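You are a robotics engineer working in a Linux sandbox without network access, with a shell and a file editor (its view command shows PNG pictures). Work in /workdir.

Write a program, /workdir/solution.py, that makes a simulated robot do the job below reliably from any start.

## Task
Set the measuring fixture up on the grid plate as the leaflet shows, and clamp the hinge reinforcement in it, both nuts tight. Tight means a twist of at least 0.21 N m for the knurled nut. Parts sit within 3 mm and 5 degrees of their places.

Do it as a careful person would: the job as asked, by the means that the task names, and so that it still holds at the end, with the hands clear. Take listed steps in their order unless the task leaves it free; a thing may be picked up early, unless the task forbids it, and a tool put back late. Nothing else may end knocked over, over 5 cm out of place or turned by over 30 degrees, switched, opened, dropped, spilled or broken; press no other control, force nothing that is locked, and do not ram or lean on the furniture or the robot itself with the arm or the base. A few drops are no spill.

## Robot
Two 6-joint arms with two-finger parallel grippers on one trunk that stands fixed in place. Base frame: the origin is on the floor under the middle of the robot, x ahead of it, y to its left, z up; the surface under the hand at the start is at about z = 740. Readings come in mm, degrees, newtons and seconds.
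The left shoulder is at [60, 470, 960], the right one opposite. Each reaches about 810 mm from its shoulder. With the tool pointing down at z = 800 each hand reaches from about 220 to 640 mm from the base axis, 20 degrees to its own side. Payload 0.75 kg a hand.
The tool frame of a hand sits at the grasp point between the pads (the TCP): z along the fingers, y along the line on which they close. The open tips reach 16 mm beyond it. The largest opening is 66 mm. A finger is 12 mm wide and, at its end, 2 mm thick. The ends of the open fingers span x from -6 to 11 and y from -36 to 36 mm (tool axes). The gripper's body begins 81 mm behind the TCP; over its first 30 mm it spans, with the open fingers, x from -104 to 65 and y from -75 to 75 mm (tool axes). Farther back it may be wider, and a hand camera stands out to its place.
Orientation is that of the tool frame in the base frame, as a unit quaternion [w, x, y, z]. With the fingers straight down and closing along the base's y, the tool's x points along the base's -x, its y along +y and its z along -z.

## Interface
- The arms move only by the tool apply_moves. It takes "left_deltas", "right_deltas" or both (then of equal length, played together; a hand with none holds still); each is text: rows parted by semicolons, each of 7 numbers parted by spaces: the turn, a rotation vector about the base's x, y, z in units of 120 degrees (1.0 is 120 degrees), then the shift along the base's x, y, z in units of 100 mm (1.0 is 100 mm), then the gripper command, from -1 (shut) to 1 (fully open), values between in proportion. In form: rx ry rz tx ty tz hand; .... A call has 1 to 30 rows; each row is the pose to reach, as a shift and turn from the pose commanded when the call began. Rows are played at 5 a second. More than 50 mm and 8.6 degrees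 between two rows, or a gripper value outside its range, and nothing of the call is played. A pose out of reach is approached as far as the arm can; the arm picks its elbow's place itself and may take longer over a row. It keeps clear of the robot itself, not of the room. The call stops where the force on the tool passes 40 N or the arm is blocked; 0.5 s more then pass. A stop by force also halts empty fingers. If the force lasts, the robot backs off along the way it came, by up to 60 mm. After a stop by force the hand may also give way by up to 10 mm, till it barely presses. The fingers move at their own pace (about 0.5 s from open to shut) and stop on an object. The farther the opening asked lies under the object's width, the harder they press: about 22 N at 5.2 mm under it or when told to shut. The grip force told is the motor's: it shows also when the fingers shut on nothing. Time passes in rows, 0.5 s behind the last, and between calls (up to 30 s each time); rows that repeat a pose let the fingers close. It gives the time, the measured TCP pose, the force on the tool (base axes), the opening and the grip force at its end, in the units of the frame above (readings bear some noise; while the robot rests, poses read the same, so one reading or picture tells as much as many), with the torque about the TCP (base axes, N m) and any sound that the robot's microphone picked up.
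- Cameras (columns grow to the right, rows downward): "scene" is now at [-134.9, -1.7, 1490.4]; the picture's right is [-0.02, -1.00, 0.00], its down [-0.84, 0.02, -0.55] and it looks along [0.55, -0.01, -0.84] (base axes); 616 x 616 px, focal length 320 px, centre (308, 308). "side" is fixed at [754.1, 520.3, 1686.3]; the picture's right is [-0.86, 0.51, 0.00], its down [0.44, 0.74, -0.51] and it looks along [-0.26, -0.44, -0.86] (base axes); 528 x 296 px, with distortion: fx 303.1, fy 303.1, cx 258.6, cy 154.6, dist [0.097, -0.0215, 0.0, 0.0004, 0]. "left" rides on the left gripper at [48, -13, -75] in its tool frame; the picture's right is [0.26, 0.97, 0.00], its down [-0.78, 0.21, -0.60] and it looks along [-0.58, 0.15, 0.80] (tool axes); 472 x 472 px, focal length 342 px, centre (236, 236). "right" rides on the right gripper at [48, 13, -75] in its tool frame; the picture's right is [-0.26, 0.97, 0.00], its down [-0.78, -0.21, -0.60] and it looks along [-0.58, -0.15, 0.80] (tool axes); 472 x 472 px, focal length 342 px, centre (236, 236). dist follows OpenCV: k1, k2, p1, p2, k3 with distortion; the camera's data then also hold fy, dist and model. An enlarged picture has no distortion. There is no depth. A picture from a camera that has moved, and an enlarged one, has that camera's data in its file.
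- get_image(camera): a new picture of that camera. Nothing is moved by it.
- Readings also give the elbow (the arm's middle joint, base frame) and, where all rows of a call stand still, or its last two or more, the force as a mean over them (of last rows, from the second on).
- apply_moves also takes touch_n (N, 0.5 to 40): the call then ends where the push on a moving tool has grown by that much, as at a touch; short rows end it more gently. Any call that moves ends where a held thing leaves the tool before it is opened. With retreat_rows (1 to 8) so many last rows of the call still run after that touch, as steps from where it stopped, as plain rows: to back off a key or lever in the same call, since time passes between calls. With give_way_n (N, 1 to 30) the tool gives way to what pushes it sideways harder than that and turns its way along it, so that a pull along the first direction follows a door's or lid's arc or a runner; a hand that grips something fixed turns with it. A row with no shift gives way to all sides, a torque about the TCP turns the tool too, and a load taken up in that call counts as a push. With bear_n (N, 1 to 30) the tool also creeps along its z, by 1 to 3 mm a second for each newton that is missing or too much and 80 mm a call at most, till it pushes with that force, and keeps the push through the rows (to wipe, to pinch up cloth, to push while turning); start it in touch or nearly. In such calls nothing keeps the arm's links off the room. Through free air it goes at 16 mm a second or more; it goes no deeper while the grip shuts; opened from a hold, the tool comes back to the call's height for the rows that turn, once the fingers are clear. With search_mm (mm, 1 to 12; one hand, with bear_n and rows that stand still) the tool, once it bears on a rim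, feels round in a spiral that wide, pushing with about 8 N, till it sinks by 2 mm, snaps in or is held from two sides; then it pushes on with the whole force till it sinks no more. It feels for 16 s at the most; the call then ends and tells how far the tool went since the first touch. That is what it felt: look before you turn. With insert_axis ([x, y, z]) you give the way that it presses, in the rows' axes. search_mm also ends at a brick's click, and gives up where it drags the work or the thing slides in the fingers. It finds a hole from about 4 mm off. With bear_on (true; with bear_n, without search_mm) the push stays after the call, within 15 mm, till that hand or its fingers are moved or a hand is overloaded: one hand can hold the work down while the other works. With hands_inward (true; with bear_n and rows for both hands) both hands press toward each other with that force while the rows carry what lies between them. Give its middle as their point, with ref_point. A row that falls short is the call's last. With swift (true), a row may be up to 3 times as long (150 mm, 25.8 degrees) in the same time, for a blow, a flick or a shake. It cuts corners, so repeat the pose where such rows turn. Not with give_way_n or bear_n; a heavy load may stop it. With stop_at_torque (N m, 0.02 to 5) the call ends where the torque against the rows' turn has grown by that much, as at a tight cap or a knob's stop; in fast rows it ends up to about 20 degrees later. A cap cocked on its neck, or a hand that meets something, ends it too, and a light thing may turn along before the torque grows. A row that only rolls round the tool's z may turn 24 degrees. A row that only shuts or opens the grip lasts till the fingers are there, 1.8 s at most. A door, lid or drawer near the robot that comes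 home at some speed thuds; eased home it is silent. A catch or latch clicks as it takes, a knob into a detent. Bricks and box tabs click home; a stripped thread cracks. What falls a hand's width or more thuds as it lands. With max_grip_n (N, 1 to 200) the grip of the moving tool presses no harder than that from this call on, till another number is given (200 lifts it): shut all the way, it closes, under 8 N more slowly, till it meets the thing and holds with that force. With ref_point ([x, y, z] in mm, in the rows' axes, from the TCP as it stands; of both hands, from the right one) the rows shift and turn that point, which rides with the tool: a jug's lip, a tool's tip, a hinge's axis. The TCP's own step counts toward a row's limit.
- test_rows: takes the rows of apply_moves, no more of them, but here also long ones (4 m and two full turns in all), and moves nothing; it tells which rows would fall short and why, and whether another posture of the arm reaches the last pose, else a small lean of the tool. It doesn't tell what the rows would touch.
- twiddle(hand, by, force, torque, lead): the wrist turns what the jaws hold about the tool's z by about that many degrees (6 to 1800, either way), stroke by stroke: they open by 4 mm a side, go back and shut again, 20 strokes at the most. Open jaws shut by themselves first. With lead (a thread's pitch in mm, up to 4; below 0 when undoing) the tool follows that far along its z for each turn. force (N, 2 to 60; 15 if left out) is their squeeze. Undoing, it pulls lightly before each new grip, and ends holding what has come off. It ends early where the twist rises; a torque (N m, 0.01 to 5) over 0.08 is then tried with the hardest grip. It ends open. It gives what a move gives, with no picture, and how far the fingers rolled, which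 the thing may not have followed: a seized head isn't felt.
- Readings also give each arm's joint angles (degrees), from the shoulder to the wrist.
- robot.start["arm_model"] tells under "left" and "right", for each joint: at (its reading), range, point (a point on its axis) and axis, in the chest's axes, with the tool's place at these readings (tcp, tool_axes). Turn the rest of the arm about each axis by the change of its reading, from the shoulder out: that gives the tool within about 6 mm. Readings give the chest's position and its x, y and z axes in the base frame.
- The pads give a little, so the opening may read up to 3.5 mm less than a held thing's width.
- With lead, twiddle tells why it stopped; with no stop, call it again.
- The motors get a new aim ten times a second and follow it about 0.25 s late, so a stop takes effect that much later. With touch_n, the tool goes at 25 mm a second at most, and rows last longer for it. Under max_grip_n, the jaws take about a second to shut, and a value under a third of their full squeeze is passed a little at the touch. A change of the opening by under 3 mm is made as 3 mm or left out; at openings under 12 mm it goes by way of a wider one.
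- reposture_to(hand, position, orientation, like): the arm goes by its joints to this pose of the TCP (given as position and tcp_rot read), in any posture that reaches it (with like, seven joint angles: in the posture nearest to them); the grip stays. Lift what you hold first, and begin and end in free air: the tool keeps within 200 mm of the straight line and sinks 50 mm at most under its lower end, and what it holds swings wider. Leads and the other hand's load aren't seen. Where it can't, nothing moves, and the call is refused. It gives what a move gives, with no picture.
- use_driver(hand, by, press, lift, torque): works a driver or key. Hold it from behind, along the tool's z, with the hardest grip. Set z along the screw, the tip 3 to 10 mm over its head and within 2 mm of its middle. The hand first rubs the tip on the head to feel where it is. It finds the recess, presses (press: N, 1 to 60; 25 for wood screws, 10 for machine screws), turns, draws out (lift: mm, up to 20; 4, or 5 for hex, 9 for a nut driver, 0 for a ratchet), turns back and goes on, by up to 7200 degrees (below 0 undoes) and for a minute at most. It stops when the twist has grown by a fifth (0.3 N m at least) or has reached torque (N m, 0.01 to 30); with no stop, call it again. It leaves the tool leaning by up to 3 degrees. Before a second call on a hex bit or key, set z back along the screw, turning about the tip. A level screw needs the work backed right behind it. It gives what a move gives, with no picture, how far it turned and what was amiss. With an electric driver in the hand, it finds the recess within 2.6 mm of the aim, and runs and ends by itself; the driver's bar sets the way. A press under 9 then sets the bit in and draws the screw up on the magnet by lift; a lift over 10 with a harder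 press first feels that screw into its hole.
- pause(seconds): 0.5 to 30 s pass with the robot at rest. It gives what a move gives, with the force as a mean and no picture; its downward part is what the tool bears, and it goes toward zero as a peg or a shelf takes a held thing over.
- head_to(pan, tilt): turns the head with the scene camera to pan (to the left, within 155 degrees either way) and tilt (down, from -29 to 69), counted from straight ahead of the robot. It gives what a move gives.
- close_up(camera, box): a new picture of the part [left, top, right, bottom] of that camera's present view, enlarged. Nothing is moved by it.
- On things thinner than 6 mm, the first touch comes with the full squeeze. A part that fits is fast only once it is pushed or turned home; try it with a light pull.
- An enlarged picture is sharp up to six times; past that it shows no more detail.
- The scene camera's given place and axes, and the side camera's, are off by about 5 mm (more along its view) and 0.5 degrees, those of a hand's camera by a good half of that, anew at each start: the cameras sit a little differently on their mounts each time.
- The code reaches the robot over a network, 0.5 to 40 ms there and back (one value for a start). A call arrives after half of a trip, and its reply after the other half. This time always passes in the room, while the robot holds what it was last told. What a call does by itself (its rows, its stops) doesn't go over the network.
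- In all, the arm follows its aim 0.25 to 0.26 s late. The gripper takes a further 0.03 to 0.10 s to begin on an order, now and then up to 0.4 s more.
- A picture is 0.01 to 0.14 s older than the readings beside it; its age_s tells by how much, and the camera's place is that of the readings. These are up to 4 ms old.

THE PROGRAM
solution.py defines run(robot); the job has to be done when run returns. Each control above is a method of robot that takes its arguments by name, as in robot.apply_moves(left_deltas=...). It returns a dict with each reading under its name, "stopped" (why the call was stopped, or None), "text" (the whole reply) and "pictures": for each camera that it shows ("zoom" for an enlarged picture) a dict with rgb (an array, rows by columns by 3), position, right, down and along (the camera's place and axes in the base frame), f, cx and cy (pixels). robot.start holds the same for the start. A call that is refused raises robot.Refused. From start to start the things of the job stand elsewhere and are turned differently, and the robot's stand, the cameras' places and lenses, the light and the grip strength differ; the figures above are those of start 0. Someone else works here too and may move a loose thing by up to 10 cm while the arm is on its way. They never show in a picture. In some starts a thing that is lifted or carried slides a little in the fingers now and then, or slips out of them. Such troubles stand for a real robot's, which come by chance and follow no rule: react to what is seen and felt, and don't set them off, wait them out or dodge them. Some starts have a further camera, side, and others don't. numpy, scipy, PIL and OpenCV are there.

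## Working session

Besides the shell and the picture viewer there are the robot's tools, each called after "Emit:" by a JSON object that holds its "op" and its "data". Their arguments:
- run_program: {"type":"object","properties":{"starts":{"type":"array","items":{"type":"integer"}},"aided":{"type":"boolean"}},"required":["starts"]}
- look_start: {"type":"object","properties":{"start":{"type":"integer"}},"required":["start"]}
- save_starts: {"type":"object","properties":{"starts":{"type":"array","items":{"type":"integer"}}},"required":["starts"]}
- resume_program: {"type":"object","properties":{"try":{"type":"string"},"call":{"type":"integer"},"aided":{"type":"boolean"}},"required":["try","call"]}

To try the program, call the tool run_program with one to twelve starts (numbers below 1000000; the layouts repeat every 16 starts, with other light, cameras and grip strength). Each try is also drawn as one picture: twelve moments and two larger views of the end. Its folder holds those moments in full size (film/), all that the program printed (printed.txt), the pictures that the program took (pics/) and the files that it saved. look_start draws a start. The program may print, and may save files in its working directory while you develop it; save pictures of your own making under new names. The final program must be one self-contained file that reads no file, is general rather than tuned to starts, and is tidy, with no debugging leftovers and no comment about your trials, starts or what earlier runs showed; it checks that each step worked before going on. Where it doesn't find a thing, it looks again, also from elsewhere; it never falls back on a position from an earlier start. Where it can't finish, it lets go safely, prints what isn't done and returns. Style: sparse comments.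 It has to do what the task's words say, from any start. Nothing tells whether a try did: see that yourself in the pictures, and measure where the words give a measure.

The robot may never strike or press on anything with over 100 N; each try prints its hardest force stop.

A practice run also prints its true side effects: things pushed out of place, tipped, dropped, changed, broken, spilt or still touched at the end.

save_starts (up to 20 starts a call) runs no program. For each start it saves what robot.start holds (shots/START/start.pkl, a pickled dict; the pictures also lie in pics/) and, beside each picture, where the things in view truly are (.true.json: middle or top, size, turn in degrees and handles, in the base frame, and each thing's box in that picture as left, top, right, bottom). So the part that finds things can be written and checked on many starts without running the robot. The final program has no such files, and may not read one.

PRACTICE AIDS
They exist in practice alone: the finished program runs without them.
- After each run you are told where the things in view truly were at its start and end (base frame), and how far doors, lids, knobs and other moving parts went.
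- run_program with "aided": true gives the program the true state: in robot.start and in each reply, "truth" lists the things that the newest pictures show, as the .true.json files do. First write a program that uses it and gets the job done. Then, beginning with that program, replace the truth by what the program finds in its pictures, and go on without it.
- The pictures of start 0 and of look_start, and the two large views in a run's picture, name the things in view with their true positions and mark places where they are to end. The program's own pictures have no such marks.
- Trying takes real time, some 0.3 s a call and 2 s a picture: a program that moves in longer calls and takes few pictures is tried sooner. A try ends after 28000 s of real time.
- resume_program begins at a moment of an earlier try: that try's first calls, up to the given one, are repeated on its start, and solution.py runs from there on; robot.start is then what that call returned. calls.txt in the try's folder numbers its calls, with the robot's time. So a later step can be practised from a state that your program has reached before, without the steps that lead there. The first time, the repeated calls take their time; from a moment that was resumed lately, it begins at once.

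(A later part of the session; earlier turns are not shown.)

```bash
cd /workdir && cat src/d_shapes.py src/e_fit.py src/f_find.py
```

```text
# ---------------------------------------------------------------- the shapes of things

def circle(radius, centre=(0, 0, 0), count=24, start=0.0, end=360.0):
    a = np.radians(np.linspace(start, end, count + 1))
    return np.column_stack([radius * np.cos(a), radius * np.sin(a), 0 * a]) + centre


def box(xs, ys, zs):
    return np.array(list(itertools.product(xs, ys, zs)), float)


def loop(*corners):
    return np.array(corners + corners[:1], float)


def along(line, step):
    """Evenly spaced points on a polyline, and its direction at each."""
    ends = np.r_[0, np.cumsum(norm(np.diff(line, axis=0)))]
    count = max(1, round(ends[-1] / step))
    at = (np.arange(count) + 0.5) * ends[-1] / count
    points = np.column_stack([np.interp(at, ends, column) for column in line.T])
    return points, unit(np.diff(line, axis=0))[np.searchsorted(ends, at) - 1]


class Solid:
    """The convex hull of some corners."""

    def __init__(self, corners, colour="grey"):
        hull = ConvexHull(corners)
        planes = np.unique(hull.equations.round(4), axis=0)
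        self.normals, self.offsets = planes[:, :3].T, planes[:, 3]
        self.corners, self.colour = hull.points[hull.vertices], colour
        self.facets = hull.points[hull.simplices]

    def distance(self, points):
        return (points @ self.normals + self.offsets).max(-1)

    def blocks(self, points, eye, grow):
        start = points @ self.normals + self.offsets - grow
        slope = eye @ self.normals + self.offsets - grow - start
        crossing = -start / np.where(abs(slope) < 1e-9, 1e-9, slope)
        return np.where(slope < 0, crossing, 0).max(1).clip(0) < np.where(slope >= 0, crossing, 1).min(1)

    def skin(self, step):
        """Points all over its surface, about step apart."""
        points = []
        for facet in self.facets:
            n = int(np.ceil(2 * norm(facet - np.roll(facet, 1, 0)).max() / step))
            i, j = np.triu_indices(n + 1)
            points.append(np.column_stack([i, j - i, n - j]) @ facet / n)
        points = np.vstack(points)
        points = points[np.argsort(-((points @ self.normals + self.offsets) > -0.01).sum(1), kind="stable")]
        return points[np.unique(np.floor(points / step), axis=0, return_index=True)[1]]


class Shape:
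    """Convex solids with the lines that show on them; bores are (mouth, way out), holes take pegs."""

    def __init__(self, name, solids, lines=(), step=1.5, bores=(), holes=()):
        self.name, self.solids, self.step = name, solids, step
        self.bores, self.holes = bores, np.reshape(holes, (-1, 3))
        self.corners = np.vstack([solid.corners for solid in solids])
        self.middle = (self.corners.min(0) + self.corners.max(0)) / 2
        self.size = norm(self.corners - self.middle).max()
        self.height = self.corners[:, 2].max()
        self.lines = [along(line, step) for line in lines]
        skins = [solid.skin(3 * step) for solid in solids]
        self.skin = np.vstack(skins)
        self.patches = np.vstack([0.85 * skin + 0.15 * skin.mean(0) for skin in skins])
        self.colours = np.repeat([solid.colour for solid in solids], [len(skin) for skin in skins])

    def edges(self, eye):
        """Points on its edges, their directions, and how far each can be trusted."""
        return [(points, runs, np.ones(len(points))) for points, runs in self.lines]

    def distance(self, points):
        return np.min([solid.distance(points) for solid in self.solids], axis=0)

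    def blocks(self, points, eye, grow=-0.2):
        return np.any([solid.blocks(points, eye, grow) for solid in self.solids], axis=0)


class Turned(Shape):
    """A body of revolution: pieces of (colour, [(radius, height), ...]), bores of (radius, height), a ball."""

    def __init__(self, name, pieces, bores=(), ball=None):
        solids = [Solid(np.vstack([circle(r, UP * z)[1:] for r, z in profile]), colour) for colour, profile in pieces]
        if ball:
            solids.append(Solid(np.vstack([circle(ball[0] * np.cos(a), UP * (ball[1] + ball[0] * np.sin(a)), 12)[1:]
                                           for a in np.radians(np.linspace(-80, 80, 9))]), "white"))
        super().__init__(name, solids, [circle(r, UP * z, 48) for r, z in bores], 1.0,
                         [(UP * z, UP if z else -UP) for _, z in bores])
        self.ball, self.flanks, self.rims = ball, [], []
        for _, profile in pieces:
            self.flanks += [pair for pair in zip(profile, profile[1:]) if pair[1][1] - pair[0][1] > 1.2]
            runs = unit(np.diff([(0, profile[0][1]), *profile, (0, profile[-1][1])], axis=0))
            for (r, z), pair in zip(profile, zip(runs, runs[1:])):
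                points, tangents = along(circle(r, UP * z, 48), self.step)
                faces = [unit(points * [1, 1, 0]) * dz - UP * dr for dr, dz in pair]
                self.rims.append((points, tangents, faces, 0.7 if pair[0] @ pair[1] < 0.3 else 0.15))

    def edges(self, eye):
        lines = []
        for (r0, z0), (r1, z1) in self.flanks:
            cosine = (r0 + (r1 - r0) * (eye[2] - z0) / (z1 - z0)) / np.hypot(eye[0], eye[1])
            for side in (1, -1) if abs(cosine) < 1 else ():
                out = rz(heading(eye) + side * np.degrees(np.arccos(cosine)))[:, 0]
                lines.append(np.array([out * r0 + UP * z0, out * r1 + UP * z1]))
        if self.ball:
            radius, to_eye = self.ball[0], eye - UP * self.ball[1]
            sine = radius / norm(to_eye)
            rim = circle(radius * np.sqrt(1 - sine ** 2), UP * radius * sine, 48)
            lines.append(rim @ between(UP, unit(to_eye)).T + UP * self.ball[1])
        edges = [(points, runs, np.ones(len(points))) for points, runs in (along(line, self.step) for line in lines)]
        for points, runs, faces, crease in self.rims:
            shown = sum(((eye - points) * face).sum(1) > 0 for face in faces)
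            edges.append((points[shown > 0], runs[shown > 0], np.where(shown == 1, 1.0, crease)[shown > 0]))
        return edges + [(points, runs, 0.6 * trust) for points, runs, trust in super().edges(eye)]


def drum(radius, low, high, below=0.0, above=0.0):
    """The profile of a cylinder with chamfered ends."""
    return ([(radius - below, low)] * (below > 0) + [(radius, low + below), (radius, high - above)]
            + [(radius - above, high)] * (above > 0))


def column(name, colour, top):
    return Turned(name, [("grey", drum(5, 0, 14, 1.5)), (colour, drum(11, 14, top, 0, 0.8))], [(4.8, top)])


def sleeve(name, colour, radius, top, chamfer):
    return Turned(name, [(colour, drum(radius, 0, top, chamfer, chamfer))], [(4.8, top), (4.8, 0)])


def clamp_finger():
    """Its hole is on the z axis, and it points along -x."""
    rims = [np.vstack([circle(11, UP * z, 12, -90, 90), circle(11, (-46, 0, z), 12, 90, 270), [[0, -11, z]]])
            for z in (0, 10)]
    return Shape("clamp finger", [Solid(np.vstack(rims), "orange")], rims + [circle(4.5, UP * z) for z in (0, 10)],
                 bores=[(UP * 10, UP), (UP * 0, -UP)])


def hinge_reinforcement():
    """In the plate's axes when it is in place; z counts from the underside of its low part."""
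    bends = [(100, 0), (-25, 0), (-45, 20), (-100, 20)]
    solids = [Solid([(x, y, z + dz) for x in xs for y, z in pair for dz in (0, top)])
              for pair in zip(bends, bends[1:]) for xs, top in (((-43, 43), 2), ((-43, -41), 10))]
    block = [np.vstack([circle(3, (9 * a, 6 + 19 * b, z), 3, start, start + 90)
                        for a, b, start in ((1, 1, 0), (-1, 1, 90), (-1, -1, 180), (1, -1, 270))] + [[[12, 25, z]]])
             for z in (2, 18)]
    lines = [np.array([(x, y, z + dz) for y, z in bends], float) for x, dz in ((43, 0), (43, 2), (-43, 0), (-43, 10))]
    lines += [np.array([(-43, y, z + dz), (43, y, z + dz)], float) for y, z in bends[::3] for dz in (0, 2)]
    slot = np.vstack([circle(5.3, (-25, -73.5, 22), 12, 0, 180), circle(5.3, (-25, -76.5, 22), 12, 180, 360)])
    lines += block + [slot, circle(5.3, (-25, 75, 2))] + [circle(3.8, (0, y, 18)) for y in (-5, 17)]
    return Shape("hinge reinforcement", solids + [Solid(np.vstack(block), "dark")], lines, 2.0)


def rack(name, xs, ys, border):
    corners = box((-border[0], border[0]), (-border[1], border[1]), (0, 22))
    lines = [loop(*corners[[k, k + 2, k + 6, k + 4]]) for k in (0, 1)]
    holes = box(xs, ys, (22,))
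    return Shape(name, [Solid(corners, "black")], lines + [circle(5.8, hole) for hole in holes], 3.0, holes=holes)


GOLD, BLUE = column("gold column", "gold", 44), column("blue column", "blue", 64)
PAD = Turned("rest pad", [("red", drum(4, 0, 10, 1.5)), ("red", drum(9, 10, 20, 0, 0.8))])
PIN = Turned("locating pin", [("grey", drum(4, 0, 10, 1.5)), ("grey", drum(9, 10, 20)),
                              ("grey", [(5, 20), (5, 23), (1.5, 33)])])
SPHERE = Turned("reference sphere", [("black", drum(5, 0, 14, 1.5)), ("black", drum(9, 14, 32, 0, 1)),
                                     ("black", drum(4, 32, 48))], ball=(12.5, 59))
BLACK_SPACER, WHITE_SPACER = sleeve("black spacer", "black", 10, 42, 0.5), sleeve("white spacer", "white", 10, 62, 0.5)
NUT = Turned("knurled nut", [("brass", drum(9, 0, 4)), ("brass", drum(14, 4, 15.7))], [(5, 15.7), (5, 0)])
FINGER, HINGE = clamp_finger(), hinge_reinforcement()
RACKS = {rack("wide rack", (-30, 30), (-60, 0, 60), (55, 85)): (60, 300),
         rack("narrow rack", (0,), (-75, -25, 25, 75), (20, 95)): (-70, 300)}
LEAFLET = Shape("leaflet", [Solid(np.vstack([box((-3, 160), (-210, 210), (0,)), box((148,), (-210, 210), (260,))]), "white")],
                [loop((-3, -210, 0), (-3, 210, 0), (148, 210, 260), (148, -210, 260))], 8.0)
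PARTS = {GOLD: 2, BLUE: 2, PAD: 2, PIN: 2, BLACK_SPACER: 1, WHITE_SPACER: 1, HINGE: 1, FINGER: 2, NUT: 2, SPHERE: 2}
PEGS = {GOLD: 14, BLUE: 14, SPHERE: 14, PAD: 10, PIN: 10}
REVERSIBLE = (BLACK_SPACER, WHITE_SPACER, FINGER)
STUDS = {"left": GRID[3, 1] + UP * 62, "right": GRID[3, 4] + UP * 82}
PLATE = Shape("plate", [Solid(box((-100, 100), (-150, 150), (-20, 0))), Solid(box((-11, 11), (-172, 172), (-20, -8)))],
              step=30.0, holes=HOLES)
STUD = Turned("stud", [("grey", [(4, -82), (4, 0)])])
JAW = Shape("jaw", [Solid(np.vstack([box((x0, x1), (0, thick), (z,)) for z, x0, x1, thick in (
    (16, -2, 7, 2.5), (-10, -11, 14, 12), (-52, -27, 27, 22), (-72, -22, 22, 22))]))], step=1.7)
PALM = {hand: Shape("palm", [Solid(box((-23, 23), (-75, 75), (-97, -72))), Solid(box((-42, 18), (-38, 38), (-140, -97))),
                             Solid(box((-112, -42), (-24, 24), (-140, -92))),
                             Solid(CAMERA[hand](box((-8.5, 8.5), (-8.5, 8.5), (-17, 0)))),
                             Solid(box((-24, 24), (-24, 24), (-230, -140)))], step=3.6) for hand in SIDE}


@dataclass(eq=False)
class Thing:
    shape: Shape
    pose: Pose
    score: float = 1.0
    placed: bool = False

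    @property
    def middle(self):
        return self.pose(self.shape.middle)

    def distance(self, points):
        return self.shape.distance(self.pose.local(points))


def jaws(tool, gap):
    mirror = np.diag([1.0, -1, 1])
    return [Thing(JAW, tool * Pose([0, gap / 2, 0])), Thing(JAW, tool * Pose([0, -gap / 2, 0], mirror))]


# ---------------------------------------------------------------- fitting shapes to pictures

def chip(view, centre, radius, scale):
    """The part of a view around a point, at no more than scale pixels a mm."""
    has = view.f / max(view.pose.local(centre)[2], 20)
    middle = view.project(centre)
    low = np.clip(middle - 1.25 * radius * has, 0, view.size - 16).astype(int)
    high = np.clip(middle + 1.25 * radius * has, low + 16, view.size).astype(int)
    small = copy.copy(view)
    small.rgb = view.rgb[low[1]:high[1], low[0]:high[0]].astype(np.float32)
    factor = min(1.0, scale / has)
    if factor < 1:
        small.rgb = cv2.resize(small.rgb, None, fx=factor, fy=factor, interpolation=cv2.INTER_AREA)
    small.f, small.centre = view.f * factor, (view.centre - low + 0.5) * factor - 0.5
    small.size, small.scale = np.array(small.rgb.shape[1::-1]), has * factor
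    smooth = cv2.GaussianBlur(small.rgb, (0, 0), 0.8)
    small.slopes = [cv2.Sobel(smooth, cv2.CV_32F, 1 - k, k, scale=0.125) for k in (0, 1)]
    gx, gy = small.slopes
    xx, yy, xy = (gx * gx).sum(2), (gy * gy).sum(2), (gx * gy).sum(2)
    small.noise = 2.2 * np.sqrt(np.percentile(xx + yy, 40)) + 0.3
    small.field = np.dstack([xx - yy, 2 * xy]) / (xx + yy + small.noise ** 2)[..., None]
    return small


def hidden(points, eye, things):
    out = np.zeros(len(points), bool)
    for thing in things:
        out |= thing.shape.blocks(thing.pose.local(points), thing.pose.local(eye), 0.0 if thing.placed else 0.7)
    return out


def outline(shape, pose, view, hiding=()):
    """The edge points that show, their pixels and normals there, and the trust in each."""
    eye = pose.local(view.pose.p)
    points, tangents, trust = (np.concatenate(part) for part in zip(*shape.edges(eye)))
    facing = ~shape.blocks(points, eye)
    points, tangents = pose(points[facing]), tangents[facing] @ pose.R.T
    uv = view.project(points)
    shows = view.inside(uv, 3) & ~hidden(points, view.pose.p, hiding)
    run = unit(view.project(points + 0.1 * tangents) - uv)
    return points[shows], uv[shows], (run[:, ::-1] * [1, -1])[shows], trust[facing][shows]


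def doubled(normals):
    return np.column_stack([normals[:, 0] ** 2 - normals[:, 1] ** 2, 2 * normals[:, 0] * normals[:, 1]])


def slide(shape, pose, view, reach, hiding=(), level=True):
    """Shifts a pose by up to reach mm to where its outline best meets the edges: (score, pose)."""
    _, uv, normals, trust = outline(shape, pose, view, hiding)
    if len(uv) < 20:
        return 0.0, pose
    r = int(reach * view.scale) + 1
    low = uv.min(0).astype(int) - 1
    width, height = uv.max(0).astype(int) - low + 3
    template = np.zeros((height, width, 2), np.float32)
    np.add.at(template, tuple((np.round(uv).astype(int) - low).T[::-1]), doubled(normals) * trust[:, None] / trust.sum())
    field = np.pad(view.field, ((r, r), (r, r), (0, 0)))[low[1]:low[1] + height + 2 * r, low[0]:low[0] + width + 2 * r]
    _, score, _, shift = cv2.minMaxLoc(cv2.matchTemplate(np.ascontiguousarray(field), template, cv2.TM_CCORR))
    middle = pose(shape.middle)
    pixel = view.project(middle) + shift - r
    to = view.on_level(pixel, middle[2]) if level else view.pose.p + view.rays(pixel) * view.pose.local(middle)[2]
    return score, pose.shifted(to - middle)


def nearest_edges(view, uv, normals, reach):
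    """How far along each normal the nearest good edge lies (pixels), and how good it is."""
    steps = np.arange(-reach - 1, reach + 1.01, 0.5)
    places = uv[:, None] + normals[:, None] * steps[:, None]
    gx, gy = (sample(slope, places) for slope in view.slopes)
    across = norm(gx * normals[:, None, :1] + gy * normals[:, None, 1:])
    clear = across ** 2 / ((gx ** 2 + gy ** 2).sum(2) + view.noise ** 2)
    peak = (across[:, 1:-1] >= across[:, :-2]) & (across[:, 1:-1] >= across[:, 2:])
    merit = peak * (clear ** 3 * across ** 0.3 * np.exp(-(steps / reach) ** 2))[:, 1:-1]
    rows, k = np.arange(len(uv)), merit.argmax(1) + 1
    a, b, c = (across[rows, k + d] for d in (-1, 0, 1))
    offsets = steps[k] + 0.25 * np.clip((c - a) / np.maximum(2 * b - a - c, 1e-6), -1, 1)
    return offsets, np.clip(2.5 * clear[rows, k] - 1, 0, 1) * (merit.max(1) > 0)


def refine(shape, pose, views, spread, hiding=(), prior=None, axes=np.eye(3), pivot=None):
    """Fits a pose to the views' edges; spread is the prior's doubt along and about the axes.

    Returns the pose, the share of the outline that meets an edge, and the fit's covariance."""
    prior, spread = prior or pose, np.array(spread, float)
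    pivot = shape.middle if pivot is None else pivot
    for reach in (2.0, 1.4, 1.0, 0.7, 0.5, 0.5):
        x = np.r_[(pose(pivot) - prior(pivot)) @ axes, turn_of(pose.R @ prior.R.T) @ axes]
        H, g, met = np.diag(spread ** -2), -x / spread ** 2, []
        for view in views:
            points, uv, normals, trust = outline(shape, pose, view, hiding)
            if len(uv) < 12:
                continue
            offsets, good = nearest_edges(view, uv, normals, max(1.5, round(reach * view.scale)))
            local = view.pose.local(points)
            push = np.column_stack([normals, -(normals * local[:, :2]).sum(1) / local[:, 2]])
            push = (push * view.f / local[:, 2:]) @ view.pose.R.T
            J = np.hstack([push @ axes, np.radians(np.cross(points - pose(pivot), push)) @ axes])
            doubt = 0.35 + 0.05 * view.scale
            soft = max(doubt, 0.5 * (reach - 0.4) * view.scale)
            weights = trust * good / (2 * doubt * (1 + (offsets / soft) ** 2)) ** 2
            H, g = H + J.T @ (weights[:, None] * J), g + J.T @ (weights * offsets)
            met.append([trust @ (good * np.exp(-(offsets / (2.2 * doubt)) ** 2)), trust.sum()])
        if not met:
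            return pose, 0.0, np.diag(spread ** 2)
        step = np.linalg.solve(H, g)
        pose = pose.turned(turn(axes @ step[3:]), pose(pivot)).shifted(axes @ step[:3])
    return pose, np.divide(*np.sum(met, axis=0)), np.linalg.inv(H)


# ---------------------------------------------------------------- finding things

# Log colour against the plate's grey (red over green, blue over green, brightness), and its scatter.
TONES = {"gold": ((0.2, -0.85, -0.75), (0.08, 0.2, 0.4)), "brass": ((0.2, -0.87, -0.75), (0.08, 0.2, 0.45)),
         "red": ((0.88, -0.2, -0.95), (0.22, 0.1, 0.42)), "blue": ((-0.43, 0.37, -0.85), (0.13, 0.16, 0.4)),
         "orange": ((0.62, -0.9, -0.58), (0.15, 0.3, 0.33)), "black": ((-0.07, -0.14, -1.62), (0.09, 0.11, 0.35)),
         "white": ((0, -0.09, 0), (0.035, 0.06, 0.26)), "grey": ((-0.04, -0.06, -0.28), (0.06, 0.08, 0.25)),
         "dark": ((0, -0.04, -0.7), (0.04, 0.06, 0.22))}
TELLING = {GOLD: ["gold"], BLUE: ["blue"], PAD: ["red"], PIN: ["grey"], BLACK_SPACER: ["black"], WHITE_SPACER: ["white"],
           HINGE: ["dark", "grey"], FINGER: ["orange"], NUT: ["brass"], SPHERE: ["black", "white"]}


def tones(rgb):
    logs = np.log(np.asarray(rgb, np.float32) + 6)
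    return np.stack([logs[..., 0] - logs[..., 1], logs[..., 2] - logs[..., 1], logs.mean(-1)], -1)


def plate_tone(view, plate):
    uv = view.project(plate(GRID[:3, 1:].reshape(-1, 3) + [25, 25, 0]))
    return np.median(tones(sample(view.rgb, uv[None]))[0][view.inside(uv)], axis=0)


def table_tone(view, plate):
    """The table's colour against the plate's."""
    uv = view.project(plate(box(np.arange(-130, 140, 20), (-195, -185, -175, 175, 185, 195), (-20,))))
    return np.median(tones(sample(view.rgb, uv[None]))[0][view.inside(uv)], axis=0) - plate_tone(view, plate)


def likeness(tone, colour):
    mean, scatter = TONES[colour]
    return 1 / (1 + (norm((tone - mean) / scatter) / 2.4) ** 8)


def colour_match(shape, pose, view, hiding=()):
    """How well the view has the shape's colours where this pose puts them, from 0 to 1."""
    points = pose(shape.patches)
    uv = view.project(points)
    shows = (~shape.blocks(shape.skin, pose.local(view.pose.p)) & view.inside(uv)
             & ~hidden(points, view.pose.p, hiding))
    tone = tones(sample(view.rgb, uv[None]))[0] - view.grey
    picks = [(colour, shows & (shape.colours == colour)) for colour in TELLING.get(shape, shape.colours[:1])]
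    return min([np.percentile(likeness(tone[pick], colour), 40) for colour, pick in picks if pick.sum() > 3] or [0])


def bores_show(shape, pose, view, hiding=()):
    """1 if the bores that face the camera stand out from the faces around them, down to 0.5."""
    marks = [1.0]
    for mouth, out in shape.bores:
        if unit(pose.local(view.pose.p) - mouth) @ out > 0.3 and not hidden(pose([mouth + out]), view.pose.p, hiding)[0]:
            inner, outer = (tones(sample(view.rgb, view.project(pose(circle(r, mouth)))[None]))[0] for r in (2.5, 7.5))
            marks.append(np.clip(np.percentile(norm(inner - np.median(outer, axis=0)), 70) / 0.4, 0, 1))
    return 0.5 + 0.5 * min(marks)


def resting(shape, R, xy, level):
    """The pose with these axes in which the shape rests on a level, its middle over xy."""
    return Pose([*(np.asarray(xy)[:2] - (R @ shape.middle)[:2]), level - (shape.corners @ R[2]).min()], R)


def lying(shape):
    return ry(85.6 if shape is SPHERE else 90)


def stances(shape):
    """The ways in which a part can rest on a flat top."""
    if shape is HINGE:
        return [rz(yaw) for yaw in range(0, 360, 6)]
    if shape is FINGER:
        return [rz(yaw) @ R for yaw in range(0, 360, 10) for R in (np.eye(3), rx(90))]
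    ends = [np.eye(3)] + [rx(180)] * (shape in (GOLD, BLUE, PAD, NUT))
    return ends + [rz(yaw) @ lying(shape) for yaw in range(0, 180 if shape in REVERSIBLE else 360, 12)]


def level_under(point, things):
    """The height of the plate, rack or table under a point."""
    bases = [thing for thing in things if len(thing.shape.holes) and thing.distance(np.r_[point[:2], TABLE + 16]) < 0]
    return max([TABLE] + [thing.pose.p[2] + thing.shape.height for thing in bases])


def paint(mask, view, thing, grow, value):
    for solid in thing.shape.solids:
        points = thing.pose(solid.corners)
        if view.pose.local(points)[:, 2].min() > 5:
            hull = cv2.convexHull(view.project(points).round().astype(np.int32))
            cv2.fillConvexPoly(mask, hull, value)
            cv2.polylines(mask, [hull], True, value, max(1, int(2 * grow)))


def seeds(view, shapes, known):
    """Pixels at which something of a shape's colour stands out that no known thing accounts for."""
    scale = view.f / max(norm(view.on_level(view.size / 2, TABLE) - view.pose.p), 100)
    factor = min(1.0, 0.7 / scale)
    small = copy.copy(view)
    small.rgb = cv2.resize(view.rgb, None, fx=factor, fy=factor, interpolation=cv2.INTER_AREA)
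    small.f, small.centre, scale = view.f * factor, (view.centre + 0.5) * factor - 0.5, scale * factor
    tone = cv2.GaussianBlur(tones(small.rgb), (0, 0), 0.7)
    floor = small.on_level(np.dstack(np.meshgrid(np.arange(tone.shape[1]), np.arange(tone.shape[0]))), TABLE)
    free = ((floor[..., 0] > 205) & (floor[..., 0] < 930) & (abs(floor[..., 1]) < 740)).astype(np.uint8)
    tops = np.zeros_like(free)
    for thing in known:
        paint(free, small, thing, 2.5 * scale, 0)
    for thing in known:
        if len(thing.shape.holes):
            corners = thing.shape.solids[0].corners
            rim = thing.pose(corners[corners[:, 2] == thing.shape.height] * [0.96, 0.97, 1])
            cv2.fillConvexPoly(tops, cv2.convexHull(small.project(rim).round().astype(np.int32)), 1)
            for hole in thing.pose(thing.shape.holes):
                cv2.fillConvexPoly(tops, small.project(circle(7, hole)).round().astype(np.int32), 0)
    for thing in known:
        if not len(thing.shape.holes):
            paint(tops, small, thing, 2.5 * scale, 0)
    ground = tones(cv2.medianBlur(small.rgb, int(45 * scale) | 1))
    unlike = norm((tone - view.grey - view.table) / [0.04, 0.05, 0.5])
    bare = cv2.erode((unlike < 1).astype(np.uint8), np.ones((7, 7)))
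    table = np.zeros_like(free)
    if bare.any():
        cv2.fillConvexPoly(table, cv2.convexHull(cv2.findNonZero(bare)), 1)
    odd = np.clip(unlike - 1, 0, 1) * free * table + np.clip(norm((tone - ground) / [0.06, 0.08, 0.07]) - 1, 0, 1) * tops
    for shape in shapes:
        blobs = cv2.GaussianBlur((odd * likeness(tone - view.grey, TELLING[shape][0])).astype(np.float32), (0, 0), 6 * scale)
        peaks = (blobs == cv2.dilate(blobs, np.ones((int(24 * scale) | 1,) * 2))) & (blobs > 0.2)
        for row, col in np.argwhere(peaks):
            yield shape, (np.array([col, row]) + 0.5) / factor - 0.5, blobs[row, col]


def judge(shape, pose, view, known, spread=(5, 5, 0.3, 0.2, 0.2, 5)):
    """Sharpens a pose in a view, and rates it by edges and colour."""
    if isinstance(shape, Turned) and 45 < pose.lean < 135:
        spread = (*spread[:5], 8)
    part = chip(view, pose(shape.middle), shape.size + 6, 2.5 if shape.size > 60 else 5)
    near = [thing for thing in known if norm(thing.middle - pose(shape.middle)) < thing.shape.size + shape.size + 150]
    pose, score, _ = refine(shape, pose, [part], spread, near)
    return Thing(shape, pose, score * colour_match(shape, pose, part, near) * bores_show(shape, pose, part, near))


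def explain(shape, pixel, view, known):
    """The best pose of a shape that shows at about this pixel."""
    key = shape.skin[shape.colours == TELLING[shape][0]].mean(0)
    centre = view.on_level(pixel, PLATE_TOP)
    near = [thing for thing in known if thing.distance(centre) < shape.size + 70]
    part, found = chip(view, centre, 1.3 * shape.size + 25, 1.0 if shape is HINGE else 1.6), []
    for level, R in itertools.product({TABLE, level_under(view.on_level(pixel, PLATE_TOP + 12), near)}, stances(shape)):
        pose = resting(shape, R, centre, level)
        pose = pose.shifted(view.on_level(pixel, pose(key)[2]) - pose(key))
        score, pose = slide(shape, pose, part, 10 + 0.15 * shape.size, near)
        if abs(level_under(pose(shape.middle), near) - level) < 1:
            found.append((score, pose))
    for hole in np.vstack([thing.pose(thing.shape.holes) for thing in known]) if shape in PEGS else ():
        pose = Pose(hole - UP * PEGS[shape])
        if norm(view.on_level(pixel, pose(key)[2]) - pose(key)) < 20:
            score, pose = slide(shape, pose, part, 2, near)
            found.append((score + 0.1, pose))
    found = [(score * bores_show(shape, pose, part) * (1 if pose.lean < 5 else 0.85), pose) for score, pose in found]
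    best = [(score, pose) for score, pose in sorted(found, key=lambda item: -item[0])[:12]
            if in_hole(shape, pose) or not any(overlaps(Thing(shape, pose), other, 5) for other in near)][:4]
    if shape is HINGE:
        best = [max((slide(shape, pose.nudged([0, 0, 0, 0, 0, yaw]), part, 5, near) for yaw in range(-4, 5)),
                    key=lambda item: item[0]) for _, pose in best[:2]]
    rated = [judge(shape, pose, view, known) for score, pose in best if score > 0.7 * best[0][0] > 0.12]
    return max(rated, key=lambda thing: thing.score - 0.08 * (thing.pose.lean > 5), default=Thing(shape, Pose(), 0.0))


def in_hole(shape, pose):
    return shape in PEGS and pose.lean < 8 and abs(pose.p[2] + PEGS[shape] - PLATE_TOP - 1) < 3


def overlaps(a, b, depth=2.5):
    return (norm(a.middle - b.middle) < a.shape.size + b.shape.size
            and min(a.distance(b.pose(b.shape.skin)).min(), b.distance(a.pose(a.shape.skin)).min()) < -depth)


def discover(views, wanted, known, least=0.33):
    """Finds the wanted shapes (a list with repeats) among the known things."""
    wanted, found, rated = list(wanted), [], []
    starts = [(*seed, view) for view in views for seed in seeds(view, set(wanted), known)]
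    for shape, pixel, _, view in sorted(starts, key=lambda start: (-start[0].size, -start[2])):
        point, sure = view.on_level(pixel, TABLE), [thing for thing, _ in rated if thing.score > 0.55]
        margins = {v: min(*v.project(point), *(v.size - v.project(point))) / v.f for v in views}
        if (margins[view] > 0.5 * max(margins.values()) and not hidden(point[None], view.pose.p, sure)[0]
                and sum(thing.shape is shape and thing.score > 0.62 for thing in sure) < wanted.count(shape)):
            rated.append((explain(shape, pixel, view, known), view))
    while rated:
        thing, view = rated.pop(int(np.argmax([thing.score * thing.shape.size ** 0.1 for thing, _ in rated])))
        if thing.score < least or thing.shape not in wanted or any(overlaps(thing, other) for other in found):
            continue
        thing.score = min(thing.score, judge(thing.shape, thing.pose, view, known + found).score + 0.1)
        if thing.score >= least and share_shown(thing, view, known + found) > 0.3:
            found.append(thing)
            wanted.remove(thing.shape)
    return found


def share_shown(thing, view, hiding):
    """The share of a thing's outline that lies in the view and that nothing hides."""
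    whole = thing.shape.edges(thing.pose.local(view.pose.p))
    points = np.vstack([part[0] for part in whole])
    points = thing.pose(points[~thing.shape.blocks(points, thing.pose.local(view.pose.p))])
    return np.mean(view.inside(view.project(points), 3) & ~hidden(points, view.pose.p, hiding))


def locate(shape, near, view, reach, yaws):
    """Finds a big thing that stands within reach of a pose."""
    part = chip(view, near(shape.middle), shape.size + reach, 1.0)
    tried = [slide(shape, near * Pose(R=rz(yaw)), part, reach) for yaw in yaws]
    pose = max(tried, key=lambda item: item[0])[1]
    pose, score, _ = refine(shape, pose, [part], (10, 10, 0.3, 0.1, 0.1, 3))
    return Thing(shape, pose, score)
```

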